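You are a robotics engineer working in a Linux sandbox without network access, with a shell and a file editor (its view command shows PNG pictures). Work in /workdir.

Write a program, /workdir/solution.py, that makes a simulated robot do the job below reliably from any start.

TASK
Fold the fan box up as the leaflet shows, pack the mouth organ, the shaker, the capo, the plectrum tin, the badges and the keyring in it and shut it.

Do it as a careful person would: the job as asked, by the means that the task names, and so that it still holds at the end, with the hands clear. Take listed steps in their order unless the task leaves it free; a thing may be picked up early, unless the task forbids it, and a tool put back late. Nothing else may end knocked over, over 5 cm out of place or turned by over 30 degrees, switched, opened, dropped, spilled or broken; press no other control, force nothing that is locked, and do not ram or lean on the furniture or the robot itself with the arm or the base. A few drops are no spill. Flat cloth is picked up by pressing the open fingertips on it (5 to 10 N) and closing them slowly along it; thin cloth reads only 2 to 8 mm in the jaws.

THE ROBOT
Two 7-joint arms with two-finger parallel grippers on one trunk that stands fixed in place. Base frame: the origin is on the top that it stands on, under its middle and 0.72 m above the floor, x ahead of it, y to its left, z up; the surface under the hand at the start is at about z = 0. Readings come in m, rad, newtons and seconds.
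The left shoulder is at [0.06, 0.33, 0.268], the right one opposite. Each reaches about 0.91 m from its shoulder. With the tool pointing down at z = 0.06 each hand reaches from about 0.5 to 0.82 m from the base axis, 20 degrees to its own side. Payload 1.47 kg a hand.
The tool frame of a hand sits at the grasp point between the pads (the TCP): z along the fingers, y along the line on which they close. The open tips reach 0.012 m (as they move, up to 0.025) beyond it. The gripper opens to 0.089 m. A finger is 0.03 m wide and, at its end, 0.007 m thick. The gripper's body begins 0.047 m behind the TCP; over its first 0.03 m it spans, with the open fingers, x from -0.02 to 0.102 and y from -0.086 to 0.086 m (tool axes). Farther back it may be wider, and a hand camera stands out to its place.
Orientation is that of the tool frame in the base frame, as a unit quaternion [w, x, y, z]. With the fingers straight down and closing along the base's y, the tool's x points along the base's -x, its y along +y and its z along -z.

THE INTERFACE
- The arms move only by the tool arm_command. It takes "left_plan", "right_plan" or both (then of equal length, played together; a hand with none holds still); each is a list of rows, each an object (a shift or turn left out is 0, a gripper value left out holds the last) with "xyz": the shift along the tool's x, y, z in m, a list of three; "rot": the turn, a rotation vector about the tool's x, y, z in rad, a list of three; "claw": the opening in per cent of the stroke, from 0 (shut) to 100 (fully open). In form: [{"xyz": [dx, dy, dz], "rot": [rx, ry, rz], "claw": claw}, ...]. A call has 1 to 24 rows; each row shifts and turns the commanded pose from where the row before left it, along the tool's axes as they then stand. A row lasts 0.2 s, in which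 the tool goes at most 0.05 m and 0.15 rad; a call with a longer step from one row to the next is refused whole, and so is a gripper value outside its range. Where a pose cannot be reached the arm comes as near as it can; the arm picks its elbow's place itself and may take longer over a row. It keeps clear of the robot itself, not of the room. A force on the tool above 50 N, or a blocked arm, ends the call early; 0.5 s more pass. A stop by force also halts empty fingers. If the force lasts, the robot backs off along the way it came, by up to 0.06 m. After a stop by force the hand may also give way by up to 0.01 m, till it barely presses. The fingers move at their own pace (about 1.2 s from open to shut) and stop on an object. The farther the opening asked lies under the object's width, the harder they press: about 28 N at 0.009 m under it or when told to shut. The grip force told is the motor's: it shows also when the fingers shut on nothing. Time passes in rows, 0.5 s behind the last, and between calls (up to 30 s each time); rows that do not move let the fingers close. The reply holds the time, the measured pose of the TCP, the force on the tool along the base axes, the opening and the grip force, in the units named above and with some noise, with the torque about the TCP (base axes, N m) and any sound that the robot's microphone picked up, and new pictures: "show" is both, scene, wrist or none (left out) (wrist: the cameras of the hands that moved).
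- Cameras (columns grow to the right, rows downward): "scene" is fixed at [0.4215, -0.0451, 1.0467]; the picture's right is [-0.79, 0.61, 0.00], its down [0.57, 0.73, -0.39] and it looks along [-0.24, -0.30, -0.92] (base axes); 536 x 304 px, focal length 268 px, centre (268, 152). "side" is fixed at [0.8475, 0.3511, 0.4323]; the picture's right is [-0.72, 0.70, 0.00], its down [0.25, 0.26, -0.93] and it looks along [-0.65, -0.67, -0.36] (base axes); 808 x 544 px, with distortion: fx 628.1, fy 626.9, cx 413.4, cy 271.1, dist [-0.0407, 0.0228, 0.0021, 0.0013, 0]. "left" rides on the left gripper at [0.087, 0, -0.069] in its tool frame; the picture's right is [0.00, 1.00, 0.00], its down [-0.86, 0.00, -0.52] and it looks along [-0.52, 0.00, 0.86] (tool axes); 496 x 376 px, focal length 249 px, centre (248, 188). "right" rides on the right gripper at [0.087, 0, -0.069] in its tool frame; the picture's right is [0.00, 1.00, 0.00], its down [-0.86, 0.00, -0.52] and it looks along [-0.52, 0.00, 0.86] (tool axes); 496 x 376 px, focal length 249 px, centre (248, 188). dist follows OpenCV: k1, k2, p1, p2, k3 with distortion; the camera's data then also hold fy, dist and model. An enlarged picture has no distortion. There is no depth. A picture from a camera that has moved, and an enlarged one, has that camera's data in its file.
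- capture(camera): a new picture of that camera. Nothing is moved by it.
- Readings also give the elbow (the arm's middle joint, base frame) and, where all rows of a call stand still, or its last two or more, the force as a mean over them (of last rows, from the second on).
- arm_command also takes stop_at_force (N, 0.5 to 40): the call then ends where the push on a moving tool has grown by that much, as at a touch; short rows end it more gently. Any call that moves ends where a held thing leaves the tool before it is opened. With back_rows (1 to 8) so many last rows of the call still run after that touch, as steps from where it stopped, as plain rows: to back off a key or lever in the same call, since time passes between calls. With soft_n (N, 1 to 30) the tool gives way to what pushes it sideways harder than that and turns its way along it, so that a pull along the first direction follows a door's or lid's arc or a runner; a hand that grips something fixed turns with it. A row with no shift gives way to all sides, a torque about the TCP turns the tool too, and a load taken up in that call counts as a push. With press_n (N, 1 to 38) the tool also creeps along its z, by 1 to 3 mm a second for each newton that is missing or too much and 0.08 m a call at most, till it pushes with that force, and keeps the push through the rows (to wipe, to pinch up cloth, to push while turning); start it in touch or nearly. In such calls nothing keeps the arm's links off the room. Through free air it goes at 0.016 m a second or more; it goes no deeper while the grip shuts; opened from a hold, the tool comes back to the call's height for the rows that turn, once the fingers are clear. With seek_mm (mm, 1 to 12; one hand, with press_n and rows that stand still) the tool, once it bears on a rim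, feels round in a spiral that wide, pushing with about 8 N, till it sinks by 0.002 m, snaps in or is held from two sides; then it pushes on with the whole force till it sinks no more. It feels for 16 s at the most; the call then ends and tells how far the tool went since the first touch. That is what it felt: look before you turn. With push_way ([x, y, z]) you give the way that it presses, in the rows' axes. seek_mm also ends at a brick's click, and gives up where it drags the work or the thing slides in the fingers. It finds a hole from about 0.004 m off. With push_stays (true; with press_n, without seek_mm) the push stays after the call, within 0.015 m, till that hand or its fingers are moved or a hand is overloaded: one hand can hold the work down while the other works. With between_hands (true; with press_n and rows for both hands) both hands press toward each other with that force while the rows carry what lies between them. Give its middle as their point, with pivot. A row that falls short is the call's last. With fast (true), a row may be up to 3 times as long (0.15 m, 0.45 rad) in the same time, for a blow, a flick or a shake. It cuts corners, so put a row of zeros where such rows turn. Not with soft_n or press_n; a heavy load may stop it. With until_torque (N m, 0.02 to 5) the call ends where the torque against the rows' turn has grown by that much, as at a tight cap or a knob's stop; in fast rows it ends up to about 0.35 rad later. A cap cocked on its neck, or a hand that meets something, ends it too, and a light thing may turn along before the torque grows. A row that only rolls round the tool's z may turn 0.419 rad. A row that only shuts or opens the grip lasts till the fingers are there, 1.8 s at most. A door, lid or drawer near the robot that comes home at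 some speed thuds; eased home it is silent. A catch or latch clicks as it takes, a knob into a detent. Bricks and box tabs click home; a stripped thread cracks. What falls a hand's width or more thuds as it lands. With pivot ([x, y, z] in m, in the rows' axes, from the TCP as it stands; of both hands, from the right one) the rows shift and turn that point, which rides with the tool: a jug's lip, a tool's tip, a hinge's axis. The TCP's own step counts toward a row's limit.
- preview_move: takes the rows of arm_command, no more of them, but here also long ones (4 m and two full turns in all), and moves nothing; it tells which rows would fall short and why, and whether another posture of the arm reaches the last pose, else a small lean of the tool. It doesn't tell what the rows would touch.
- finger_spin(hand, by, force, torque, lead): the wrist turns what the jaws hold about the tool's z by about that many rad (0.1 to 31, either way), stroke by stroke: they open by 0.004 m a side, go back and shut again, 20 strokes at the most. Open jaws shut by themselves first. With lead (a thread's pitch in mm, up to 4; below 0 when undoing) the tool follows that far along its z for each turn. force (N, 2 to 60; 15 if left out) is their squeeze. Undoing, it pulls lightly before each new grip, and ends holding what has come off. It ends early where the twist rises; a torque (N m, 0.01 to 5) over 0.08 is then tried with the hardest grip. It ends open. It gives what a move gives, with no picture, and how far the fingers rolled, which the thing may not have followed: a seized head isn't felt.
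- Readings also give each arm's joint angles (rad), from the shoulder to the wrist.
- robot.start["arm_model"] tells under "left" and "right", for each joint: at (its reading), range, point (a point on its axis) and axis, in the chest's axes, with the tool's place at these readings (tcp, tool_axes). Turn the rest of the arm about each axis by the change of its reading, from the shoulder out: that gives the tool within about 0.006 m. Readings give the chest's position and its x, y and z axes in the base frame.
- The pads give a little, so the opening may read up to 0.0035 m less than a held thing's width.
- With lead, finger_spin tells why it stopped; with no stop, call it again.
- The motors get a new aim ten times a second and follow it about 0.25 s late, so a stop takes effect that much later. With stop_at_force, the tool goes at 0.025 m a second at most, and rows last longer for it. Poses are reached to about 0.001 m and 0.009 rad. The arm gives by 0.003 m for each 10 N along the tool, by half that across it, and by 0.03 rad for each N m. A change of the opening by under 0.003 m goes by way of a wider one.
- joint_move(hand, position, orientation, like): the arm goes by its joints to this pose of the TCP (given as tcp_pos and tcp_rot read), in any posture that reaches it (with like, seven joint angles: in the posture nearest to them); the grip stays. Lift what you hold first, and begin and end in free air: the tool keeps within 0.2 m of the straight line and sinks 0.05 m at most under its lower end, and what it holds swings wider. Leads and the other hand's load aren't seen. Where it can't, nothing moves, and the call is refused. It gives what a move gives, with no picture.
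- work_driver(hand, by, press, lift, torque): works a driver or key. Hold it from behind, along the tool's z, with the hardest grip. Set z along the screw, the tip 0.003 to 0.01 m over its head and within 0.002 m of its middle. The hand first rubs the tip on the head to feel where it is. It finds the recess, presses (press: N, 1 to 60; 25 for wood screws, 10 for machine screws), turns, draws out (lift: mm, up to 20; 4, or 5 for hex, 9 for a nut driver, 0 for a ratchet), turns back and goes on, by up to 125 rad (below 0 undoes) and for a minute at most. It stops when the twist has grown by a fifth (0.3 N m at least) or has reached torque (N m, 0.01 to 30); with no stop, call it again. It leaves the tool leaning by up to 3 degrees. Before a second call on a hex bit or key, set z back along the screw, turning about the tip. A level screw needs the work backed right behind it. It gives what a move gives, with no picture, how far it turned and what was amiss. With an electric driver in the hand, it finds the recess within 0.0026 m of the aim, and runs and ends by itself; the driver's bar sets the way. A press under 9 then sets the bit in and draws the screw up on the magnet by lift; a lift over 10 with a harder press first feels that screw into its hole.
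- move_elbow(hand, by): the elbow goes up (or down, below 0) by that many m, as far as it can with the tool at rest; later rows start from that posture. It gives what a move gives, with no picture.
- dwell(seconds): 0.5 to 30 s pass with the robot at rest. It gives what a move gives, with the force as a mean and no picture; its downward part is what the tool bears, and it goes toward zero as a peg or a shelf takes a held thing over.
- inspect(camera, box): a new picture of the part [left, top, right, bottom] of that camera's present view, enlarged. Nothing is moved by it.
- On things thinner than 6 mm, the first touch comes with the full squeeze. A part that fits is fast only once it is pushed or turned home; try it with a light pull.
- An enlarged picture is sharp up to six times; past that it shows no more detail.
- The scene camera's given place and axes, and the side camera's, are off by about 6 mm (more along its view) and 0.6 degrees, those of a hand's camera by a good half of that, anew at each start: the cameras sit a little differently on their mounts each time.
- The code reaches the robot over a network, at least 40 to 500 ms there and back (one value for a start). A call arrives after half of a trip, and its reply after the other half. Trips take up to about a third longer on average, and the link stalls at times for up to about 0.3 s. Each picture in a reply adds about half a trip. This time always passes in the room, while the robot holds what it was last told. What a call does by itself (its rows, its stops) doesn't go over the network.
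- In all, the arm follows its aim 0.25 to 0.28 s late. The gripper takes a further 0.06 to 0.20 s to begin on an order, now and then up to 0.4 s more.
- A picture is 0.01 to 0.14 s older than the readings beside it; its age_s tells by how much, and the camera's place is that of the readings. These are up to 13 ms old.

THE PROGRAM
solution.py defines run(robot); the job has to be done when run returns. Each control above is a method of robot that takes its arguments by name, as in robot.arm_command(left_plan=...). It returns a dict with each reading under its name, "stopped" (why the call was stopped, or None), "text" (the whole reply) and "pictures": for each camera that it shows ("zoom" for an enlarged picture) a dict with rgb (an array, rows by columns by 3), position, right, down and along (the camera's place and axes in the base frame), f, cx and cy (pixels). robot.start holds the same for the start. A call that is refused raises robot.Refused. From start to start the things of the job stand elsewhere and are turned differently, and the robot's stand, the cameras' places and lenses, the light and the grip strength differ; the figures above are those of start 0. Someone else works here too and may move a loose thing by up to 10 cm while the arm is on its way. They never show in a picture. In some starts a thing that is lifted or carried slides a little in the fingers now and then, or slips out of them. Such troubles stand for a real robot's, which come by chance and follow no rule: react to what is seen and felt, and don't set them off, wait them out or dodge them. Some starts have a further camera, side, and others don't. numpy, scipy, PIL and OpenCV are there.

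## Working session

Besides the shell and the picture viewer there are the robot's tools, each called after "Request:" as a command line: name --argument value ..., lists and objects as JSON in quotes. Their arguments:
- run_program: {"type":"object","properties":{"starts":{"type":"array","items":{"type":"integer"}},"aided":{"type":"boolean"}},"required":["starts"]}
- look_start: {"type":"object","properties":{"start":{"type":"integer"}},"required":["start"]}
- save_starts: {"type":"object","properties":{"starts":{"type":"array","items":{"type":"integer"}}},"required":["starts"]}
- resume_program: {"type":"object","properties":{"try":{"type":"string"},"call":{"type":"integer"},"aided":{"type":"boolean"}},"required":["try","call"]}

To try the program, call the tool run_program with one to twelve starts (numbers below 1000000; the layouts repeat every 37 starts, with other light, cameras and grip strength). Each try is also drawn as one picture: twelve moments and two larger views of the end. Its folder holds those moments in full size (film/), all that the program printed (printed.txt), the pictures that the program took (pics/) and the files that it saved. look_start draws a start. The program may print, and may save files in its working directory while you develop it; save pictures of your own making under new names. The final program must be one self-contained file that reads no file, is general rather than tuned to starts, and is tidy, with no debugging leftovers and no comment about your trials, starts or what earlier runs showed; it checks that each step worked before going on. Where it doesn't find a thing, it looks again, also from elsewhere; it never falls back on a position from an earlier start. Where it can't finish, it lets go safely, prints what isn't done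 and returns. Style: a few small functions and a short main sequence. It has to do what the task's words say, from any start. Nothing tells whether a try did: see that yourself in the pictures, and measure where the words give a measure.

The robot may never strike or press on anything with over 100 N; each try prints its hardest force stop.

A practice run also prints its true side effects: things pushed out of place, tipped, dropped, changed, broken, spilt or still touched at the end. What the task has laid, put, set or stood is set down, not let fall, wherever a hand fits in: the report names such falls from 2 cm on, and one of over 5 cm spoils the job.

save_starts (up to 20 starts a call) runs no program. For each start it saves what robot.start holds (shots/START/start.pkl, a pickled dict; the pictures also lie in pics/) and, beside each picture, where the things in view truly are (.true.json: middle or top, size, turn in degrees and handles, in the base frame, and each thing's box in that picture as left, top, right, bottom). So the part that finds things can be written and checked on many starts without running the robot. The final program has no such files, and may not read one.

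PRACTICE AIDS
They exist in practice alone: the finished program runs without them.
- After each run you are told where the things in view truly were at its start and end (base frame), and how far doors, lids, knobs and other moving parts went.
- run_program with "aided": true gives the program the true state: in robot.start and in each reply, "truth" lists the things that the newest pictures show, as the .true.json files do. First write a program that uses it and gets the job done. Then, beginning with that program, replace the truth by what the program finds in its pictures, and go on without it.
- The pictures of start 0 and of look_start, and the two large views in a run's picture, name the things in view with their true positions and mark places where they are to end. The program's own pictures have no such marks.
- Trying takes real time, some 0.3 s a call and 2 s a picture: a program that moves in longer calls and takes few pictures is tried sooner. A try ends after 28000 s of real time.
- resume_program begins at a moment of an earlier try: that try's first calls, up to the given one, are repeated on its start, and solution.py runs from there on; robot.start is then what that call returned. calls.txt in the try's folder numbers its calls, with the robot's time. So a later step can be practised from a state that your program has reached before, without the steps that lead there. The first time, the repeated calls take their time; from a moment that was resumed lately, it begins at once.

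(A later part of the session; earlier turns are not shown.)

```bash
cd /workdir; awk '/STAGE \[.lid/{f=1} f' runs/080_start140/log.txt | cut -c1-220 | head -50; sed -n '/^class Arms/,$p' dev/core.py
```

```text
t2034 n916 STAGE ['lid'] real 1986
t2034 n916   station ['lid', 'leaflet in its place'] -1.000 (0.3000, -0.0400, 140.7) real 1986
t2034 n916   station ['lid'] -1.000 (0.3000, -0.0400, 140.7) real 1987
t2034 n916   station ['lid'] 0.013 (0.2400, -0.2800, 170.7) real 1996
t2050 n919     check 5 0.87
t2059 n922     check 10 0.73
t2080 n930   box (0.2469, -0.2798, 172.1) agree 0.87  fw=90 rim=85 iw=95 bw=20 lid=13 flap=42 rs=90 rfe=90 rbe=86 rw=103 ls=90 lfe=90 lbe=89 lw=102
t2080 n930   station ['lid', 'leaflet in its place'] -1.000 (0.3200, -0.0800, 172.1) real 2051
t2080 n930   station ['lid'] 0.014 (0.2200, -0.2400, 192.1) real 2053
t2090 n933     check 5 0.88
t2098 n936     check 10 0.76
t2113 n944   box (0.2203, -0.2392, 193.3) agree 0.88  fw=90 rim=85 iw=95 bw=21 lid=13 flap=41 rs=90 rfe=90 rbe=86 rw=104 ls=90 lfe=90 lbe=87 lw=103
t2121 n947     check 5 0.91
t2130 n950     check 10 0.65
t2132 n951 TROUBLE joint_move was refused (it found no way there; nothing moved)
t2146 n958   box (0.2208, -0.2390, 193.2) agree 0.88  fw=90 rim=85 iw=95 bw=22 lid=13 flap=41 rs=90 rfe=90 rbe=86 rw=105 ls=90 lfe=90 lbe=87 lw=102
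t2154 n960     check 5 0.92
t2164 n963     check 10 0.65
t2166 n964 TROUBLE joint_move was refused (it found no way there; nothing moved)
t2180 n971   box (0.2209, -0.2390, 193.2) agree 0.89  fw=90 rim=85 iw=95 bw=22 lid=13 flap=42 rs=90 rfe=90 rbe=86 rw=104 ls=90 lfe=90 lbe=87 lw=103
t2187 n973     check 5 0.92
t2197 n976     check 10 0.65
t2200 n977 TROUBLE joint_move was refused (it found no way there; nothing moved)
t2215 n984   box (0.2212, -0.2388, 193.1) agree 0.90  fw=90 rim=85 iw=95 bw=22 lid=12 flap=41 rs=90 rfe=90 rbe=86 rw=104 ls=90 lfe=90 lbe=87 lw=102
t2223 n986     check 5 0.93
t2232 n989     check 10 0.65
t2234 n990 TROUBLE joint_move was refused (it found no way there; nothing moved)
t2247 n997   box (0.2210, -0.2392, 193.2) agree 0.91  fw=90 rim=85 iw=95 bw=21 lid=13 flap=41 rs=90 rfe=90 rbe=87 rw=105 ls=90 lfe=90 lbe=87 lw=103
t2255 n999     check 5 0.92
t2264 n1002     check 10 0.65
t2266 n1003 TROUBLE joint_move was refused (it found no way there; nothing moved)
t2281 n1010   box (0.2211, -0.2393, 193.2) agree 0.89  fw=90 rim=85 iw=95 bw=22 lid=13 flap=42 rs=90 rfe=90 rbe=87 rw=104 ls=90 lfe=90 lbe=87 lw=103
t2289 n1012     check 5 0.91
t2298 n1015     check 10 0.66
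t2300 n1016 TROUBLE joint_move was refused (it found no way there; nothing moved)
t2316 n1023   box (0.2214, -0.2389, 193.1) agree 0.87  fw=90 rim=85 iw=95 bw=22 lid=12 flap=41 rs=90 rfe=90 rbe=86 rw=105 ls=90 lfe=90 lbe=87 lw=103
t2324 n1025     check 5 0.94
t2333 n1028     check 10 0.65
t2336 n1029 TROUBLE joint_move was refused (it found no way there; nothing moved)
t2350 n1036   box (0.2218, -0.2389, 193.1) agree 0.87  fw=90 rim=85 iw=95 bw=25 lid=9 flap=43 rs=90 rfe=90 rbe=86 rw=104 ls=90 lfe=90 lbe=88 lw=103
t2358 n1038     check 5 0.91
t2368 n1041     check 10 0.65
t2370 n1042 TROUBLE joint_move was refused (it found no way there; nothing moved)
t2386 n1049   box (0.2210, -0.2389, 193.2) agree 0.89  fw=90 rim=85 iw=95 bw=22 lid=12 flap=42 rs=90 rfe=90 rbe=86 rw=104 ls=90 lfe=90 lbe=87 lw=102
t2394 n1051     check 5 0.92
t2403 n1054     check 10 0.65
t2406 n1055 TROUBLE joint_move was refused (it found no way there; nothing moved)
t2421 n1062   box (0.2210, -0.2390, 193.2) agree 0.91  fw=90 rim=85 iw=95 bw=22 lid=12 flap=41 rs=90 rfe=90 rbe=86 rw=104 ls=90 lfe=90 lbe=87 lw=102
t2429 n1064     check 5 0.91
t2438 n1067     check 10 0.65
class Arms:
    """Moves the hands through poses in the base frame and keeps the newest readings."""

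    def __init__(self, robot):
        self.robot, self.reading, self.planner = robot, robot.start, Planner(robot.start)
        self.aim = {hand: self.pose(hand) for hand in HANDS}
        self.height, self.parked, self.heard = 0.15, set(), []

    def call(self, control, **arguments):
        try:
            reply = getattr(self.robot, control)(**arguments)
        except self.robot.Refused as refusal:
            raise Trouble('%s was refused (%s)' % (control, refusal))
        if 'left_tcp_pos' in reply:
            self.reading = reply
        self.heard += re.findall(r'\w+', ' '.join(re.findall(r'heard: (.*)', reply['text'])))
        return reply

    def pose(self, hand):
        w, x, y, z = self.reading[hand + '_tcp_rot']
        return Pose(np.array(self.reading[hand + '_tcp_pos']), Rotation.from_quat([x, y, z, w]).as_matrix(),
                    self.reading[hand + '_opening'])

    def force(self, hand):
        return np.array(self.reading.get(hand + '_mean force', self.reading[hand + '_wrist_force']))

    def joints(self, hand):
        return np.array(self.reading[hand + '_joint angles'])

    def balls(self, hand):
        centres, radii = self.planner.arms[hand].balls(self.joints(hand)[None], [self.pose(hand).o])
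        return np.c_[centres[0], radii]

    def to_shoulder(self, hand):
        return unit((self.planner.arms[hand].foot - self.aim[hand].p) * [1, 1, 0])

    def rows(self, hand, poses, step, rest):
        rows, ends, now = [], [], self.aim[hand]
        for pose in poses:
            w = rotvec(now.R.T @ pose.R)
            n = max(1, int(np.ceil(max(np.linalg.norm(pose.p - now.p) / step, np.linalg.norm(w) / 0.13) - 1e-6)))
            part, shift = Rotation.from_rotvec(w / n).as_matrix(), (pose.p - now.p) / n
            for _ in range(n):
                rows.append({'xyz': (now.R.T @ shift).tolist(), 'rot': (w / n).tolist()})
                if pose.o is not None and pose.o != now.o:
                    rows[-1]['claw'] = float(np.clip(100 * pose.o / OPEN, 0, 100))
                now = Pose(now.p + shift, now.R @ part, now.o if pose.o is None else pose.o)
                ends.append(now)
        return rows + [{'xyz': [0, 0, 0]}] * rest, ends + [now] * rest

    def move(self, hand, poses, step=0.03, rest=0, carrying=False, **options):
        """Goes through the poses; returns why it stopped early, if it did."""
        self.parked.discard(hand)
        other, (rows, ends) = other_hand(hand), self.rows(hand, [poses] if isinstance(poses, Pose) else poses, step, rest)
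        while rows:
            holding = self.force(other)[2]
            reply = self.call('arm_command', **{hand + '_plan': rows[:24]}, **options)
            self.aim[hand], why = ends[:24][-1], reply['stopped']
            if not why and 'short by' not in reply['text']:
                rows, ends = rows[24:], ends[24:]
                continue
            self.aim[hand] = self.pose(hand)._replace(o=None)
            if carrying or 'left the tool' not in (why or ''):
                return why or 'fell short'
            if holding > 8 and reply[other + '_wrist_force'][2] < holding / 3 + 2:
                self.hold_again(other)
            row = re.search(r'row (\d+)', why)
            rows, ends = self.rows(hand, ends[int(row.group(1)) - 1 if row else len(ends[:24]) - 1:], step, 0)

    def hold_again(self, hand):
        """A stop makes both hands give way; this takes one back to where it pressed."""
        pressing, self.aim[hand] = self.aim[hand], self.pose(hand)._replace(o=self.aim[hand].o)
        self.go(hand, pressing, step=0.0025, rest=1)

    def go(self, hand, poses, **options):
        """A move that has to reach its end."""
        why = self.move(hand, poses, **options)
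        if why:
            raise Trouble('the %s hand was stopped (%s)' % (hand, why))

    def shift(self, hand, by, **options):
        self.go(hand, moved(self.aim[hand], by), **options)

    def lower(self, hand, pose):
        """Comes down to the pose, feeling for anything that may be in the way."""
        self.go(hand, lifted(pose, self.height - 0.04))
        self.go(hand, pose, stop_at_force=8)

    def settle(self, hand, pose):
        """Goes to a pose in free air and takes up the small error with which it is reached."""
        self.go(hand, pose, rest=3)
        self.aim[hand] = self.pose(hand)._replace(o=self.aim[hand].o)

    def follow(self, hand, poses, along):
        """Goes from pose to pose and makes up for how far the arm gives in the direction along."""
        lag = 0.0
        for pose in poses:
            self.go(hand, moved(pose, lag * along), step=0.01, rest=2)
            lag = np.clip(lag + along @ (pose.p - self.pose(hand).p), -0.012, 0.012)
            if np.linalg.norm(self.force(hand)) > 28:
                raise Trouble('the card jams under the %s hand' % hand)

    def press(self, hand, pose, push):
        """Sets the fingertips down at the pose and leaves them pushing with the force push."""
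        self.settle(hand, lifted(pose, pose.p[2] + 0.008))
        idle, give = self.force(hand), pose.R @ np.diag([0.0002, 0.0002, 0.0003]) @ pose.R.T
        self.go(hand, [pose, moved(pose, 0.7 * give @ push - self.to_shoulder(hand) * push[2] * 0.0001)], step=0.0025, rest=2)
        for _ in range(16):
            missing = push + self.force(hand) - idle
            if np.linalg.norm(missing) < 2.5 - 0.08 * push[2]:
                return
            self.shift(hand, np.clip(give @ missing, -0.0025, 0.0025), step=0.0025, rest=2)
        raise Trouble('the %s hand finds no hold on the card' % hand)

    def grip(self, hand, o):
        self.call('arm_command', **{hand + '_plan': [{'claw': float(np.clip(100 * o / OPEN, 0, 100))}]})
        self.aim[hand] = self.aim[hand]._replace(o=o)
        return self.reading[hand + '_opening']

    def shut(self, hand):
        if self.grip(hand, 0) > 0.002:
            raise Trouble('the %s hand has caught the card' % hand)

    @contextmanager
    def pinching(self, hand, release):
        """Holds the card between the fingers and lets go again, come what may."""
        try:
            if self.grip(hand, 0) < 0.0012:
                raise Trouble('the %s hand missed the card' % hand)
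            yield
        finally:
            self.grip(hand, release)

    def rise(self, hand):
        """Lets go and draws the hand back along its fingers, or else straight up, to the height of travel."""
        if self.reading[hand + '_finger_force'] > 5 and self.pose(hand).o > 0.002:
            self.grip(hand, self.pose(hand).o + 0.012)
        if self.aim[hand].p[2] < self.height - 0.012 and self.move(hand, lifted(self.aim[hand], self.height), step=0.04):
            self.move(hand, moved(self.aim[hand], max(0, self.height - self.aim[hand].p[2]) * Z))

    def route(self, hand, q):
        """Postures through which the arm gets to q, above the box and clear of the other arm; none if there is no way."""
        arm, now, other = self.planner.arms[hand], self.joints(hand), self.balls(other_hand(hand))
        vias = np.clip((now + q) / 2 + DETOURS, arm.low, arm.high)
        ways = np.vstack([np.linspace(now, vias, 12), np.linspace(vias, q, 12)]).reshape(-1, 7)
        clear, centres, radii = self.planner.clearance(hand, ways, np.full(len(ways), self.pose(hand).o))
        over_box = (centres[..., 2] - radii)[:, :len(HAND)].min(1) - self.height + 0.07
        gaps = np.array([gap(centres, radii, other[:, :3], other[:, 3]), clear + 0.01, over_box]).reshape(3, -1, len(vias))
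        needed = np.minimum(gaps[:, [0, -1], :1].min(1) - 0.003, 0.015)
        for k in np.flatnonzero((gaps.min(1) > needed).all(0)):
            return [vias[k], q] if k else [q]
        return []

    def swing(self, hand, pose, q):
        """By the joints, through free air, to the pose in the posture q."""
        route = self.route(hand, q)
        if not route:
            raise Trouble('the %s arm finds no way' % hand)
        self.parked.discard(hand)
        for like in route:
            p, R = pose[:2] if like is q else (v[0] for v in self.planner.arms[hand].forward(like[None])[:2])
            x, y, z, w = Rotation.from_matrix(R).as_quat().tolist()
            why = self.call('joint_move', hand=hand, position=p.tolist(), orientation=[w, x, y, z], like=like.tolist())['stopped']
            self.aim[hand] = self.pose(hand)._replace(o=None) if why else Pose(p, R, self.aim[hand].o)
            if why:
                raise Trouble('the %s hand was stopped (%s)' % (hand, why))

    def park(self, hand):
        if hand not in self.parked:
            side = 1 if hand == 'left' else -1
            arm, p = self.planner.arms[hand], np.array([[0.33, side * 0.48, 0.36]])
            R = down(turn(Z, side * 27) @ X)[None]
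            like, _ = arm.solve(p, R, arm.natural(p, R), 14)
            self.rise(hand)
            like[0, 6] = self.joints(hand)[6].clip(-2.8, 2.8)
            self.swing(hand, Pose(p[0], arm.forward(like)[1][0], None), like[0])
            self.parked.add(hand)

    def travel(self, hand, pose, q, other_holds=False):
        """Brings the hand to a pose in free air, in a posture like q and with the pose's opening."""
        (q,), _ = self.planner.arms[hand].solve(pose.p[None], pose.R[None], q[None], 4)
        other = self.balls(other_hand(hand))
        self.rise(hand)
        taken = gap(*self.planner.arms[hand].balls(q[None], [OPEN]), other[:, :3], other[:, 3]) < 0.015
        if not other_holds and (taken or not self.route(hand, q)):
            self.park(other_hand(hand))
        self.swing(hand, pose, q)
        if pose.o is not None and pose.o != self.aim[hand].o:
            self.grip(hand, pose.o)

    def over(self, plan, pose, other_holds=False):
        self.travel(plan.hand, lifted(pose, self.height), plan.q, other_holds)
```

```bash
cd /workdir; cat dev/fold.py
```

```text
# ---------------------------------------------------------------- folding

RIM = np.array([[sx * 0.092, y, 0.048] for sx in (1, -1) for y in np.arange(-0.14, 0.141, 0.02)]
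               + [[sx * 0.0925, y, 0.04] for sx in (1, -1) for y in np.arange(0.18, 0.31, 0.02)]
               + [[sx * x, sy * 0.088, 0.047] for sx in (1, -1) for sy in (1, -1) for x in (0.045, 0.065, 0.085)])


def standing(folds):
    """Points of the card that stand off the desk when it is folded so."""
    points = Box(0, 0, 0).folded(folds).points()
    return points[points[:, 2] > 0.025]


def clears(pose, upright):
    """Whether the hand, but for its fingertips, stays off these points of upright card."""
    return gap(pose.p + HAND[2:, :3] @ pose.R.T, HAND[2:, 3], upright, 0.003) > 0


def holds(points, away, upright=RIM):
    """Poses of shut fingertips on the card at the points, leaning roughly away from the work."""
    leans = [(away, 12), (away, 30)] + [(turn(Z, a) @ away, 30) for a in (-90, -45, 45, 90)]
    poses = [tips_at(np.r_[point[:2], CARD], down(turn(Z, a) @ X, *lean))
             for point in points for a in (0, 90, 180, 270) for lean in leans]
    return [pose for pose in poses if clears(pose, upright)]


def hold_and_reach(bench, job, push=-14 * Z):
    """One hand holds the card down; the other comes to the start of its way, which is returned.
    Should the step have to be done again, another way and another hold are preferred."""
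    arms, box, (work, hold) = bench.arms, bench.box, bench.plan(job, bench.box)
    way = [[box.pose(pose) for pose in stroke] for stroke in job.ways[work.index]]
    job.costs[work.index] += 0.004
    if hold:
        job.costs[:, hold.index] += 0.004
        pose = box.pose(job.holds[hold.index])
        bench.approach(hold, lifted(pose, 0.04))
        arms.press(hold.hand, pose, box.R @ push)
    else:
        arms.park(other_hand(work.hand))
    bench.approach(work, way[0][0], other_holds=bool(hold))
    return work.hand, way


def round_crease(first, last, r, last_r=None, out=0.0, z=0.0):
    """Pairs of distance out from a crease and height, on an arc round it."""
    return [(r * cos(a) + out, r * sin(a) + z) for r, a in zip(np.linspace(r, last_r or r, 9), np.linspace(first, last, 9))]


def scoop_job(name, width, along, inside, bend, o=0.05, first=32):
    """A pad meets the edge of a flat panel, lifts it by friction and bends it upright. Then the shut
    fingertips lay it over and take it down by its free edge."""
    hinge, out = PANELS[name].hinge, PANELS[name].out
    lift = [((width - 0.008) * cos(a), (width - 0.008) * sin(a)) for a in range(0, first + 1, 8)]
    sweep = [(width + 0.011, 0.025)] + round_crease(70, 128, width - 0.011, out=0.009, z=0.001)
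    sweep += [(width * cos(a) + 0.004, width * sin(a) - 0.0005) for a in (131, 141, 152, 163)]

    def way(start, R):
        strokes = [[tips_at(start + out * d + Z * z, R, o, out) for d, z in stroke]
                   for stroke in ([(width + 0.009, 0.006), (width + 0.009, 0)], lift, bend)]
        return strokes + [[tips_at(start + out * d + Z * z, R) for d, z in sweep]] * name.endswith(('side', 'wing'))
    side = np.cross(Z, out)
    starts = [hinge + abs(side) * s for s in along]
    ways = [way(start, turn(out, slant) @ down(camera * side, out, 6)) for start in starts for camera in (1, -1) for slant in (0, -25, 25)]
    poses = [holds([start - out * d for d in inside], -out) for start in starts]
    in_line = np.equal.outer(np.arange(len(ways)) // 6, [k for k, some in enumerate(poses) for _ in some])
    slanted = np.arange(len(ways))[:, None] % 3 > 0
    return Job(ways, sum(poses, []), ~in_line + 0.006 * slanted)


def push_edge(bench, hand, start, pose, inward, newtons):
    """Sets the pad on the desk and pushes it against the card's edge; returns how far past the pose it had to go."""
    arms, on_desk = bench.arms, bench.desk.depth(bench.desk.top, lower_tip(start)) > 0
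    idle, extra = arms.force(hand), 0.0
    for sink in (0.0022, 0.0033, 0.0044) if on_desk else (0.0005,):
        arms.go(hand, moved(start, -sink * Z), step=0.002, rest=2)
        if (arms.force(hand) - idle)[2] > 2:
            break
    sink += 0.0002 * newtons * max(0, inward @ arms.to_shoulder(hand))
    for _ in range(4):
        arms.go(hand, moved(pose, inward * extra - sink * Z), step=0.004, rest=2)
        missing = newtons + (arms.force(hand) - idle) @ inward
        if missing < 2:
            break
        extra += min(missing / 1500, 0.005)
    return extra if missing < newtons / 2 else None


def lift_edge(bench, hand, hover, desk, lift, inward, newtons):
    """A first short lift leaves the edge off the desk, so that the pad can then take it from lower down."""
    arms = bench.arms
    for more in (0, 1, 3, 5):
        arms.settle(hand, hover)
        idle = arms.force(hand)
        extra = push_edge(bench, hand, desk, lift[0], inward, newtons + more)
        if extra is None:
            arms.shift(hand, 0.01 * Z)
            continue
        arms.go(hand, [moved(pose, inward * extra) for pose in lift[1:]], step=0.008, rest=2)
        lifting = (idle - arms.force(hand)) @ inward > 1.5
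        arms.go(hand, [moved(lift[-1], -0.03 * inward), moved(hover, 0.02 * Z - 0.005 * inward)])
        if lifting:
            return extra
    raise Trouble('the pad slips off the edge of the card')


def lay_over(arms, hand, sweep, out):
    """Card springs back by half, so the panel is bent as far as it goes."""
    arms.go(hand, [lifted(arms.aim[hand], 0.09), lifted(sweep[0], 0.09)._replace(o=None)])
    arms.shut(hand)
    arms.go(hand, sweep[:-4])
    arms.follow(hand, sweep[-4:], out)
    for _ in range(4):
        if arms.force(hand)[2] < 16:
            arms.shift(hand, -0.003 * Z + 0.001 * arms.to_shoulder(hand), step=0.003, rest=2)
    arms.go(hand, moved(sweep[-4], 0.03 * Z - 0.01 * out), step=0.012)


def scoop(bench, job, name, newtons=17):
    arms, angle, out = bench.arms, bench.box[name], PANELS[name].out
    hand, ((hover, desk), lift, bend, *sweep) = hold_and_reach(bench, job, newtons * (0.35 * out - 1.8 * Z))
    inward = bench.box.R @ -out
    if angle < 38 or not sweep:
        extra = lift_edge(bench, hand, hover, desk, lift, inward, newtons) if angle < 8 else 0.004
        arms.go(hand, hover)
        arms.go(hand, [desk, moved(bend[0], inward * extra / 2)], step=0.005)
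        arms.go(hand, [moved(pose, inward * extra / 2) for pose in bend[1:]], step=0.015, rest=2)
        arms.go(hand, [bend[-2], bend[-3]])
    if sweep:
        lay_over(arms, hand, sweep[0], -inward)
    arms.rise(hand)


def against(point, push, R, off=0.0):
    """Shut fingertips at the back of an upright panel through the point, to be pushed that way."""
    thick = abs(push @ R[:, 0]) * 0.015 + abs(push @ R[:, 1]) * 0.01 + max(0, -push @ R[:, 2]) * (0.052 - point[2])
    return tips_at(point - push * (thick + CARD / 2 + off), R)


def ear_job(name, first=-45, last=165, spots=(0.03, 0.122), upright=RIM):
    """Shut fingertips sweep an upright ear round its crease. They lean away from it or meet it with their narrow
    side, so that they push low down, the side does not lean in and the ear's tip does not dig into the card under it."""
    sx, sy = np.sign(PANELS[name].hinge[:2])

    def behind(angle):
        return sx * X * cos(angle) + sy * Y * sin(angle)

    def at(R, angle, off=0.0):
        point = np.array([sx * 0.0965, sy * 0.088, np.interp(angle, (40, 96), (0.007, 0.014))]) + 0.04 * behind(angle + 90)
        return against(point, -behind(angle), R, off)
    turns = [down(side * behind(camera), behind(to), lean) for side in (1, -1) for camera, to, lean in ((30, 40, 7), (30, 100, 21), (0, 90, 20))]
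    turns += [down(side, *lean) for side in (X, -X, Y, -Y) for lean in ((X, 0), (-sx * X, 20))] * (first > 0)
    ways = [[[at(R, first - 20, 0.006)] + [at(R, angle) for angle in np.linspace(first, last, 20)]] for R in turns]
    points = [(-sx * x, -sy * y) for x in (-0.03, 0.03) for y in spots]
    return Job(ways, holds(points, unit([-0.5 * sx, -sy, 0]), upright), 0.008 * abs(np.array(turns)[:, :1, 1]))


def fold_ear(bench, job, name):
    hand, (sweep,) = hold_and_reach(bench, job, -18 * Z)
    bench.arms.go(hand, sweep[1:-3], stop_at_force=8)
    bench.arms.go(hand, sweep[-3:], stop_at_force=12)
    bench.arms.go(hand, sweep[:-9:-2] + [sweep[8]])
    bench.arms.rise(hand)


def press_ear(bench, job, name):
    fold_ear(bench, job, name)
    bench.pressed.add(name)


def on_creases(start, lengths, angles, s, off):
    """The point s along the last panel and off outside it, in a chain of three creases from the floor's edge at start."""
    turned = np.cumsum([*angles, -90])
    y, z = np.array([*lengths, s, off]) @ np.column_stack([cos(turned), sin(turned)])
    return np.array([0, start + np.sign(start) * y, CARD / 2 + z])


def on_front(wall, rim, inner, s):
    return on_creases(-0.0915, (0.051, 0.0065), (wall, rim, inner), s, 0)


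def on_lid(wall, lid, flap, s, off=0.0):
    return on_creases(0.0915, (0.051, 0.1731), (wall, lid, flap), s, off)


def leaning(camera, slant, lean):
    """Fingers that close along the box's y, slanted toward its side and leaning toward its front."""
    return turn(X, lean) @ turn(Y, slant) @ down(camera * X)


def finger_at(point, side, R, o):
    """The pose with the tip of the finger toward the box's front (side -1) or back (side 1) at the point."""
    return Pose(point - R @ [0, side * np.sign(R[1, 1]) * o / 2, tip(o)], R, o)


def curl_job():
    """The fingers hold the inner wall and half the rim, and take the front wall and the rim through these angles."""
    states = ((42, 17), (36, 45), (30, 70), (26, 90), (24, 105))
    return Job([[[Pose(on_front(wall, rim, 0, tip(CARD) * cos(slant) + 0.014 * abs(sin(slant)) - 0.004), leaning(camera, slant, 90 - wall - rim), 0.07)
                  for wall, rim in states]] for camera in (1, -1) for slant in (0, -20, 20)])


def curl(bench, job, name):
    hand, (path,) = hold_and_reach(bench, job)
    with bench.arms.pinching(hand, 0.05):
        bench.arms.go(hand, [pose._replace(o=0) for pose in path[1:] + path[-2:0:-1]])
    bench.arms.rise(hand)


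def square_job(name):
    return Job([[[moved(grip, -0.008 * Z)] * 2] for grip in wall_grips([name])])


def square(bench, job, name):
    """A pinch leaves the side upright."""
    hand, ((grip, _),) = hold_and_reach(bench, job)
    with bench.arms.pinching(hand, grip.o):
        bench.pressed.add(name)
    bench.arms.rise(hand)


def lock_job():
    """The outer fingertip stands the wall up while the inner one rolls the inner wall over the ears and down.
    The pinch then rocks, so that the inner pad draws the tabs off the floor on their way to the slots."""
    reach = [(0.105, 0.035, 50, 0.05), (0.05, 0.04, 50, 0.05), (0.022, 0.045, 50, 0.05)]
    roll = [(0.004, 0.046 - 0.001 * k, 50 - 10 * k, 0.05 - 0.0036 * k) for k in range(6)]
    roll += [(0.003, z, 0, o) for z, o in ((0.037, 0.028), (0.033, 0.025), (0.028, 0.024), (0.022, 0.024), (0.016, 0.024))]

    def way(camera, slant):
        strokes = [[finger_at(np.array([0, -0.0915 - d, z]), -1, leaning(camera, slant, lean), o) for d, z, lean, o in stroke] for stroke in (reach, roll)]
        return strokes + [[Pose(np.array([0, -0.0875, 0.035]) - 0.008 * R[:, 2], R, 0.034) for lean in (-17, -4) for R in [leaning(camera, slant, lean)]]]
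    return Job([way(camera, slant) for camera in (1, -1) for slant in (0, -12, 12)], holds([(x, y) for x in (-0.03, 0.03) for y in (0.04, 0.115)], Y))


def pinch_home(bench, hand, tilted, upright):
    """Pinches the inner wall home and presses the rim till the tabs click."""
    arms = bench.arms
    arms.go(hand, tilted)
    arms.rise(other_hand(hand))
    arms.go(hand, tilted._replace(o=0.02), rest=2)
    with arms.pinching(hand, upright.o):
        arms.go(hand, Pose(upright.p, upright.R, 0), step=0.0005, rest=2)
    arms.go(hand, lifted(upright, 0.1))
    arms.shut(hand)
    arms.press(hand, Pose(bench.box.point([0, -0.087, 0.055]) - upright.R[:, 2] * tip(0), upright.R, 0), -12 * Z)
    arms.rise(hand)


def lock(bench, job, name):
    arms, (hand, (reach, roll, (tilted, upright))) = bench.arms, hold_and_reach(bench, job)
    if bench.box.rolled():
        arms.go(hand, [lifted(reach[0], 0.12), lifted(upright, 0.1)._replace(o=0.045)])
        arms.go(hand, upright._replace(o=0.045), stop_at_force=8)
    else:
        arms.heard.clear()
        arms.go(hand, reach)
        arms.follow(hand, roll, bench.box.R @ Y)
    pinch_home(bench, hand, tilted, upright)


def back_job():
    """Held by its flap, the lid has its crease broken and then draws the back wall up."""
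    states = [(0, 0, 0), (1, 12, 4), (2, 24, 8), (3, 36, 12), (15, 30, 12), (30, 24, 14), (45, 18, 18), (60, 15, 25),
              (72, 13, 31), (83, 12, 38), (92, 12, 44)]
    paths = [[Pose(on_lid(wall, lid, 90 + lean - wall - lid, 0.042), leaning(camera, slant, lean), 0) for wall, lid, lean in states]
             for camera in (1, -1) for slant in (0, -20, 20)]
    ways = [[[moved(path[0], 0.012 * Y)._replace(o=0.085)], path] for path in paths]
    raised = standing({**LOCKED, 'back wall': 90, 'lid': 18, 'flap': 45, 'right wing': 100, 'left wing': 100})
    return Job(ways, holds([(x, y) for x in (-0.03, 0, 0.03) for y in (-0.02, 0.005, 0.03)], -Y, raised))


def raise_back(bench, job, name):
    arms, (hand, (_, path)) = bench.arms, hold_and_reach(bench, job, -20 * Z)
    arms.go(hand, path[0]._replace(o=0.03), step=0.003)
    arms.height = 0.29
    with arms.pinching(hand, 0.085):
        arms.go(hand, path[1:], step=0.012, rest=2)
        arms.go(hand, path[-2:5:-1], step=0.02)
    arms.rise(hand)
```

```bash
cd /workdir; head -c 600 runs/080_start49/moves.txt; echo; grep -nE "n ?(36[4-9]|3[7-9][0-9]|40[0-3]) " runs/080_start49/moves.txt | cut -c1-250; sed -n 66,84p runs/080_start49/log.txt | cut -c1-200; sed -n 1,45p dev/trace.py
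```

```text
n1 t2 arm_c ['l4'] l p[ 0.5483 -0.0093  0.3802] F[-0.9  0.2  0.7] o0.0890 | r p[ 0.3768 -0.383   0.3295] F[ 0.4 -0.5  0.3] o0.0888
n2 t3 arm_c ['r2'] l p[ 0.5484 -0.009   0.3798] F[ 0.1 -0.5  0.6] o0.0890 | r p[ 0.3772 -0.3835  0.3795] F[ 0.2  0.  -0.4] o0.0888
n3 t6 joint l l p[0.3303 0.4798 0.3599] F[0.5 0.4 0.8] o0.0890 | r p[ 0.3774 -0.3833  0.3795] F[0.6 0.  0.3] o0.0888
n4 t8 joint r l p[0.3308 0.48   0.3598] F[ 0.1 -1.  -1. ] o0.0890 | r p[ 0.3298 -0.4802  0.3596] F[-0.6  0.4 -0.5] o0.0888
n5 t10 joint l l p[0.3071 0.3771 0.4038] F[0.6 1.7 0. ] o0.0890 | r p[ 0.3299 -0.48    0.3598] F[ 
287:n364 t671 joint l l p[0.2592 0.1541 0.1559] F[-0.2 -0.1  0.2] o0.0500 | r p[ 0.297  -0.0708  0.2378] F[ 0.2 -0.9  1.5] o0.0497
288:n365 t672 arm_c ['l1'] l p[0.2593 0.154  0.1559] F[-0.11  0.12 -0.05] o0.0003 | r p[ 0.297  -0.0708  0.2378] F[-0.02 -0.03 -0.01] o0.0497
289:n367 t674 arm_c ['l2'] l p[0.2458 0.1357 0.1156] F[ 0.3 -0.8 -0.4] o0.0003 | r p[ 0.297  -0.0708  0.2378] F[-0.4  0.1  0.4] o0.0497
290:n368 t678 arm_c ['l3'] l p[0.2201 0.0998 0.0395] F[-0.3 -0.3  0.2] o0.0003 | r p[ 0.297  -0.0708  0.2378] F[ 0.3  0.1 -0.4] o0.0497
291:n370 t680 arm_c ['l4'] l p[0.22   0.0998 0.0385] F[-0.06 -0.11 -0.03] o0.0003 | r p[ 0.297  -0.0708  0.2378] F[-0.21  0.14  0.19] o0.0497
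292:n371 t682 arm_c ['l8'] l p[0.2163 0.0943 0.0314] F[0.17 0.84 5.36] o0.0003 | r p[ 0.297  -0.0708  0.2378] F[ 0.18  0.25 -0.16] o0.0497
293:n372 t684 arm_c ['l3'] l p[0.2163 0.0943 0.0311] F[ 0.02  2.95 12.02] o0.0003 | r p[ 0.297  -0.0708  0.2378] F[ 0.11  0.14 -0.03] o0.0497
294:n373 t685 arm_c ['l3'] l p[0.2163 0.0944 0.0311] F[-1.44 -0.09 12.21] o0.0003 | r p[ 0.297  -0.0708  0.2378] F[-0.04  0.44 -0.27] o0.0497
295:n374 t688 joint r l p[0.2163 0.0944 0.0311] F[-2.4  0.7 11.9] o0.0003 | r p[ 0.5643 -0.1361  0.1564] F[-0.3  0.  -0.3] o0.0497
296:n376 t690 arm_c ['r3'] l p[0.2163 0.0944 0.0311] F[-0.6 -0.1 11.5] o0.0003 | r p[ 0.5253 -0.1085  0.1155] F[-0.6  0.8 -0.6] o0.0497
297:n377 t693 arm_c ['r3'] l p[0.2164 0.0944 0.0311] F[-1.5 -0.1 11. ] o0.0003 | r p[ 0.4787 -0.0751  0.0695] F[ 0.2  0.7 -0.4] o0.0497
298:n379 t695 arm_c ['r4'] l p[0.2164 0.0944 0.0311] F[-0.6 -0.6 11.1] o0.0003 | r p[ 0.4113 -0.0262  0.0807] F[ 0.  -0.6  0.2] o0.0497
299:n380 t697 arm_c ['r4'] l p[0.2164 0.0944 0.0311] F[-1.34  0.09 12.12] o0.0003 | r p[ 0.3973 -0.016   0.0793] F[ 1.23 -2.11  0.57] o0.0505
300:n381 t699 arm_c ['r4'] l p[0.2164 0.0945 0.0311] F[-1.22  0.06 11.86] o0.0003 | r p[ 0.3953 -0.0128  0.078 ] F[ 0.87 -0.42  1.08] o0.0474
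301:n382 t700 arm_c ['r4'] l p[0.2164 0.0945 0.0311] F[-0.99  0.16 11.59] o0.0003 | r p[ 0.3916 -0.0106  0.0761] F[ 0.5  -0.39  1.57] o0.0424
302:n383 t702 arm_c ['r4'] l p[0.2164 0.0945 0.0311] F[-1.33  0.03 11.71] o0.0003 | r p[ 0.3881 -0.0078  0.0731] F[ 0.36 -0.74  2.35] o0.0388
303:n384 t704 arm_c ['r4'] l p[0.2163 0.0945 0.0315] F[-1.33  0.16 11.55] o0.0003 | r p[ 0.3863 -0.0063  0.0712] F[-0.51 -0.75  3.98] o0.0351
304:n385 t705 arm_c ['l4'] l p[0.2167 0.0946 0.031 ] F[-4.4  0.2 18.6] o0.0003 | r p[ 0.3863 -0.0063  0.0713] F[ 0.9 -1.2  3.3] o0.0351
305:n386 t706 arm_c ['r1'] l p[0.2167 0.0946 0.031 ] F[-3.  -0.6 17.8] o0.0003 | r p[ 0.3866 -0.0065  0.0694] F[-1.6  0.   4.4] o0.0355
306:n387 t708 arm_c ['r4'] l p[0.2167 0.0946 0.031 ] F[-4.24 -0.17 18.54] o0.0003 | r p[ 0.3834 -0.0039  0.0674] F[-1.16  0.06  5.07] o0.0331
307:n388 t709 arm_c ['r3'] l p[0.2167 0.0946 0.031 ] F[-4.02 -0.06 18.77] o0.0003 | r p[ 0.3848 -0.0042  0.0645] F[-3.15  0.42  7.16] o0.0297
308:n389 t710 arm_c ['r3'] l p[0.2168 0.0946 0.031 ] F[-3.83 -0.17 18.36] o0.0003 | r p[ 0.3864 -0.0053  0.0601] F[-3.97  1.94  6.14] o0.0256
309:n390 t711 arm_c ['r3'] l p[0.2169 0.0949 0.0315] F[-3.77  0.05 19.16] o0.0003 | r p[ 0.3868 -0.0053  0.0578] F[-2.53  0.63  8.31] o0.0259
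310:n391 t713 arm_c ['l4'] l p[0.2168 0.0947 0.031 ] F[-2.8 -0.4 18.5] o0.0003 | r p[ 0.3869 -0.0054  0.0579] F[-1.7  1.3  1.7] o0.0259
311:n392 t714 arm_c ['r1'] l p[0.2169 0.095  0.0315] F[-0.1  0.9  3.1] o0.0003 | r p[ 0.3881 -0.0062  0.0572] F[-1.5  1.5  2.6] o0.0250
312:n393 t716 arm_c ['l4'] l p[0.2168 0.0951 0.031 ] F[-3.   0.3 19.1] o0.0003 | r p[ 0.3881 -0.0063  0.0572] F[-1.4  0.4  4.3] o0.0250
313:n394 t717 arm_c ['r1'] l p[0.2168 0.0951 0.031 ] F[-2.9  0.3 19.1] o0.0003 | r p[ 0.3899 -0.0074  0.0551] F[-2.4  2.1  7.3] o0.0250
314:n395 t718 arm_c ['r3'] l p[0.2168 0.0951 0.031 ] F[-3.2   0.23 18.9 ] o0.0003 | r p[ 0.3879 -0.0063  0.0486] F[-1.13  1.07  5.58] o0.0250
315:n396 t719 arm_c ['r3'] l p[0.2169 0.0951 0.031 ] F[-2.85  0.24 18.99] o0.0003 | r p[ 0.3872 -0.0062  0.042 ] F[0.17 0.94 5.12] o0.0252
316:n397 t721 arm_c ['r3'] l p[0.2179 0.0952 0.0318] F[-0.7  1.6  1.5] o0.0003 | r p[ 0.3878 -0.0075  0.0422] F[-0.6  0.4  1.8] o0.0354
317:n398 t723 arm_c ['l4'] l p[0.2592 0.1559 0.1598] F[ 0.2  0.2 -0.7] o0.0003 | r p[ 0.3873 -0.0062  0.0421] F[-0.3  0.   2. ] o0.0359
318:n399 t725 joint l l p[0.3298 0.4803 0.3596] F[ 0.3 -0.2 -0.8] o0.0003 | r p[ 0.3872 -0.0066  0.0421] F[-0.4 -0.1  2.2] o0.0359
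319:n400 t727 arm_c ['r3'] l p[0.3299 0.4798 0.3597] F[ 0.1  0.4 -0.1] o0.0003 | r p[0.3566 0.0121 0.1557] F[-0.7 -0.2 -0.6] o0.0353
320:n401 t729 joint r l p[0.3299 0.4798 0.3597] F[0.2 0.9 0.9] o0.0003 | r p[ 0.3297 -0.4801  0.3599] F[ 0.2 -0.3  0. ] o0.0337
321:n402 t735 joint l l p[0.3012 0.1426 0.2715] F[ 0.6  0.2 -0.9] o0.0003 | r p[ 0.3301 -0.4798  0.3597] F[ 0.2 -0.4  0.5] o0.0337
322:n403 t737 joint r l p[0.3013 0.1427 0.2715] F[0.2 0.7 0.7] o0.0003 | r p[ 0.2977 -0.069   0.2372] F[-0.3  0.1 -0.3] o0.0337
t 549 n301     edge 0.0034 [10.79 -7.17  2.27]
t 562 n308     edge 0.005 [11.04 -7.02  0.59]
t 583 n320   box (0.3187, 0.0406, 53.4) agree 0.94  fw=46 rim=5 rs=84 rfe=83 rbe=81 ls=85 lfe=82 lbe=80
t 583 n320 STAGE ['inner wall'] real 537
t 583 n320   plan right 0 None room 0.082
t 591 n324     check 5 0.92
t 596 n327     check 10 0.88
t 611 n335   box (0.3179, 0.0392, 53.8) agree 0.93  fw=40 rim=19 iw=22 rs=84 rfe=81 rbe=80 ls=85 lfe=82 lbe=80
t 611 n335 STAGE ['right side', 'left side'] real 562
t 611 n335   plan right 3 None room 0.089
t 620 n338     check 5 0.81
t 625 n341     check 10 0.73
t 641 n349   box (0.3195, 0.0403, 53.8) agree 0.94  fw=39 rim=20 iw=21 rs=88 rfe=86 rbe=81 ls=85 lfe=82 lbe=79
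t 641 n349   plan left 0 None room 0.036
t 649 n353     check 5 0.90
t 654 n356     check 10 0.83
t 664 n363   box (0.3198, 0.0419, 54.0) agree 0.95  fw=39 rim=21 iw=21 rs=88 rfe=86 rbe=82 ls=91 lfe=85 lbe=79
t 664 n363 STAGE ['tabs'] real 600
t 664 n363   plan right 0 23 room 0.048


# ================================================================ development overlay
import time as _time, pickle as _pickle, traceback as _tb
from PIL import Image
np.set_printoptions(suppress=True, precision=4, linewidth=200)
_F, _B, TRUTH, _T0 = [], [], {}, _time.time()
SHORT = {n: ''.join(w[0] for w in n.split()) for n in NAMES}; SHORT.update({'lid': 'lid', 'flap': 'flap', 'rim': 'rim'})
TRUE_NAME = {'rim': 'wall top', 'flap': 'lid flap', 'left wing': 'left lid wing', 'right wing': 'right lid wing'}
def log(*a, loud=False):
    if not _F: _F.append(open('log.txt', 'w'))
    s = 't%4.0f n%3d ' % (_B[0].arms.reading['time'] if _B else 0, _N[0]) + ' '.join(str(x) for x in a)
    _F[0].write(s + '\n'); _F[0].flush()
    if loud: print(s[:150])
_N = [0]
def _wrap(owner, name, after=None, before=None):
    table = globals() if owner is None else None
    f = table[name] if table else getattr(owner, name)
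    def g(*a, **k):
        if before: before(*a, **k)
        r = f(*a, **k)
        if after: after(r, *a, **k)
        return r
    table.__setitem__(name, g) if table else setattr(owner, name, g)
Frame.__repr__ = lambda f: '(%.4f, %.4f, %.1f)' % (f.c[0], f.c[1], f.yaw)
def _trouble(self, *a): Exception.__init__(self, *a); log('TROUBLE', *a)
Trouble.__init__ = _trouble
_wrap(Bench, '__init__', after=lambda r, b, robot: _B.append(b))
def _called(r, arms, control, **k):
    _N[0] += 1
    for t in r.get('truth') or []: TRUTH[t['name']] = dict(t, n=_N[0])
    for l in r['text'].split('\n'):
        if 'heard' in l or 'short' in l: log('     ', l[:200])
    if r.get('stopped'): log('      stopped', [x for x in k if 'plan' in x] or control, r['stopped'][:160])
    if control in ('arm_command', 'joint_move'):
        _C.append('n%d t%.0f %s %s ' % (_N[0], r['time'], control[:5], [x[0] + str(len(v)) for x, v in k.items() if 'plan' in x] or k['hand'][0]) + ' | '.join(
            '%s p%s F%s o%.4f' % (h[0], np.array(r[h + '_tcp_pos']), arms.force(h), r[h + '_opening']) for h in HANDS) + '\n')
        open('moves.txt', 'a').write(_C[-1])
_C = []
_wrap(Arms, 'call', after=_called)
_V, _D = [], []
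def _pic(view, bench, hand): _V.append((_N[0], hand, view))
_wrap(Bench, 'picture', after=_pic)
def _overlay(view, box):
    im = view.picture['rgb'].copy(); m, k, px, n, off, c = seen_edges(view, box, 3)
```

```bash
cd /workdir; show(){ echo "== $1 $2"; awk -v a=$(($2-$3)) -v b=$(($2+1)) '{n=substr($1,2)+0} n>=a&&n<=b' runs/$1/moves.txt | sed 's/  */ /g' | cut -c1-170; }; show 080_start51 51 9; show 080_start54 56 9; show 080_start140 443 7; grep "50 N" runs/07[4-6]_start*/log.txt | grep -v TROUBLE | cut -c1-130; sed -n 397,398p runs/080_start49/calls.txt | cut -c1-700; sed -n 51,52p runs/080_start51/calls.txt | cut -c1-700; grep -B8 "n443 TROUBLE" runs/080_start140/log.txt | cut -c1-150
```

```text
== 080_start51 51
n43 t85 arm_c ['r2'] l p[0.4 0.1897 0.0308] F[ 1.2 2.4 30.3] o0.0002 | r p[0.2256 0.1483 0.1098] F[0.7 1.1 0.2] o0.0500
n44 t89 arm_c ['r3'] l p[0.4 0.1897 0.0308] F[ 1.2 1.4 30.4] o0.0002 | r p[0.2341 0.1824 0.0356] F[-1.1 0.3 -0.2] o0.0500
n46 t90 arm_c ['r4'] l p[0.4 0.1897 0.0308] F[ 1.1 1.76 30.47] o0.0002 | r p[0.2341 0.1822 0.0355] F[ 0.12 -0.05 -0.01] o0.0500
n47 t92 arm_c ['r7'] l p[0.4 0.1897 0.0308] F[ 1.38 1.89 30.29] o0.0002 | r p[0.2346 0.1825 0.0292] F[ 0.44 -0.67 4.8 ] o0.0500
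n48 t94 arm_c ['r7'] l p[0.4 0.1897 0.0308] F[ 0.79 2.17 30.58] o0.0002 | r p[0.2452 0.1838 0.0293] F[-7.72 -0.48 5.33] o0.0515
n49 t96 arm_c ['r4'] l p[0.4 0.1897 0.0308] F[ 1.08 1.72 30.4 ] o0.0002 | r p[0.2461 0.1839 0.0291] F[-12.61 -0.27 6.37] o0.0522
n50 t98 arm_c ['r3'] l p[0.4001 0.1897 0.0308] F[ 1.35 1.69 30.32] o0.0002 | r p[0.2466 0.1844 0.0286] F[-15.35 -1.81 6.95] o0.0531
n51 t99 arm_c ['r7'] l p[0.4003 0.1895 0.0314] F[-0.6 -0.6 2.5] o0.0002 | r p[0.247 0.1843 0.029 ] F[0.1 1.2 1.3] o0.0500
n52 t100 arm_c ['l4'] l p[0.4739 0.1893 0.1643] F[-0.5 -0.7 0.1] o0.0002 | r p[0.2463 0.1841 0.029 ] F[-0.6 0.6 1.3] o0.0500
== 080_start54 56
n47 t101 joint l l p[0.1331 0.1283 0.1503] F[ 0. 0.7 -0.4] o0.0887 | r p[0.326 0.203 0.0288] F[ 5.4 -0.9 27.6] o0.0000
n48 t102 arm_c ['l1'] l p[0.1333 0.1285 0.1503] F[-0.06 0.08 -0.01] o0.0500 | r p[0.3259 0.203 0.0288] F[ 5.17 -1.04 27.8 ] o0.0000
n50 t104 arm_c ['l2'] l p[0.1361 0.1469 0.1094] F[1.5 0.2 0.5] o0.0500 | r p[0.3259 0.203 0.0288] F[ 4.1 -1.8 27.8] o0.0000
n51 t108 arm_c ['l3'] l p[0.1408 0.1811 0.0371] F[0. 0.2 0. ] o0.0500 | r p[0.3259 0.203 0.0288] F[ 5.4 -1.3 27.8] o0.0000
n53 t110 arm_c ['l4'] l p[0.1408 0.1811 0.0372] F[-0.02 0.07 0.05] o0.0500 | r p[0.3258 0.2031 0.0288] F[ 4.93 -1.21 27.89] o0.0000
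n54 t112 arm_c ['l8'] l p[0.1425 0.1834 0.029 ] F[-2.41 0.54 12.06] o0.0503 | r p[0.3258 0.2031 0.0288] F[ 4.82 -1.29 28.04] o0.0000
n55 t114 arm_c ['l7'] l p[0.1548 0.1844 0.0284] F[-21.01 -4.23 10.94] o0.0544 | r p[0.326 0.2031 0.0288] F[ 5.05 -0.9 27.7 ] o0.0000
n56 t115 arm_c ['l7'] l p[0.1547 0.1851 0.029 ] F[-1.2 1.1 2.4] o0.0505 | r p[0.3269 0.2038 0.0303] F[0.8 0.5 3.3] o0.0000
n57 t117 arm_c ['l4'] l p[0.1488 0.1283 0.1505] F[-0.1 -1.1 0.3] o0.0499 | r p[0.3272 0.2038 0.0303] F[ 0.8 -0.3 2.8] o0.0000
== 080_start140 443
n436 t946 arm_c ['r4'] l p[0.3666 0.1934 0.069 ] F[0.7 1.1 4.4] o0.0320 | r p[ 0.3383 -0.0052 0.0295] F[-1.6 -0.9 14.1] o0.0001
n437 t947 arm_c ['l1'] l p[0.367 0.194 0.0664] F[ 0.5 -1.2 6.9] o0.0326 | r p[ 0.3383 -0.0052 0.0295] F[-2.2 -1.9 15.1] o0.0001
n438 t949 arm_c ['l3'] l p[0.3672 0.1946 0.0631] F[-0.28 -1.2 8.03] o0.0289 | r p[ 0.3383 -0.0052 0.0295] F[-1.96 -1.69 14.38] o0.0001
n439 t950 arm_c ['l3'] l p[0.3674 0.1957 0.0584] F[-0.61 -3.08 6.9 ] o0.0256 | r p[ 0.3384 -0.0052 0.0295] F[-1.86 -2.34 14.2 ] o0.0001
n440 t952 arm_c ['l3'] l p[0.3665 0.1966 0.0526] F[ 0.16 -3.32 5.11] o0.0256 | r p[ 0.3384 -0.0051 0.0295] F[-1.86 -1.47 14.67] o0.0001
n441 t953 arm_c ['l3'] l p[0.3666 0.1978 0.0466] F[-0.73 -3.05 4.34] o0.0256 | r p[ 0.3384 -0.0051 0.0295] F[-1.8 -2.11 14.18] o0.0001
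n442 t954 arm_c ['l3'] l p[0.3667 0.1962 0.0417] F[-0.88 -3.96 5.35] o0.0260 | r p[ 0.3384 -0.0051 0.0295] F[-2.21 -2.01 14.45] o0.0001
n443 t956 arm_c ['l3'] l p[0.3645 0.1957 0.0432] F[-1.2 0.3 0.6] o0.0353 | r p[ 0.3388 -0.0037 0.0297] F[ 0.3 -0.2 0.3] o0.0001
n444 t958 arm_c ['l3'] l p[0.38 0.1597 0.1557] F[ 0.9 0.2 -0.4] o0.0340 | r p[ 0.3386 -0.0039 0.0297] F[0. 0.9 0.8] o0.0001
runs/074_start32/log.txt:t  93 n 40       stopped ['left_plan'] stopped in row 15 (left hand): the force on the tool passed its li
runs/074_start36/log.txt:t 107 n 54       stopped ['right_plan'] stopped in row 3 (left hand): the force on the tool passed its li
runs/075_start63/log.txt:t 151 n 67       stopped ['left_plan'] stopped in row 2 (right hand): the force on the tool passed its li
397 721.0 s arm_command
398 723.4 s arm_command
51 98.6 s arm_command
52 100.0 s arm_command
t 903 n412   box (0.3401, 0.1188, 165.1) agree 0.84  fw=39 rim=15 iw=27 rs=91 rfe=85 rbe=79 ls=91 lfe=85 lbe=79
t 903 n412   plan left 4 17 room 0.029
t 908 n415     check 5 0.90
t 914 n418     check 10 0.79
t 925 n425     check 5 0.93
t 931 n428     check 10 0.86
t 945 n435       stopped ['left_plan'] stopped in row 4 (left hand): the held thing left the tool; the commanded pose is now the measured one
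t 956 n443       stopped ['left_plan'] stopped in row 3 (right hand): the force on the tool passed its limit at 50 N (the readings are from after the 
t 956 n443 TROUBLE the left hand was stopped (stopped in row 3 (right hand): the force on the tool passed its limit at 50 N (the readings are from aft
```

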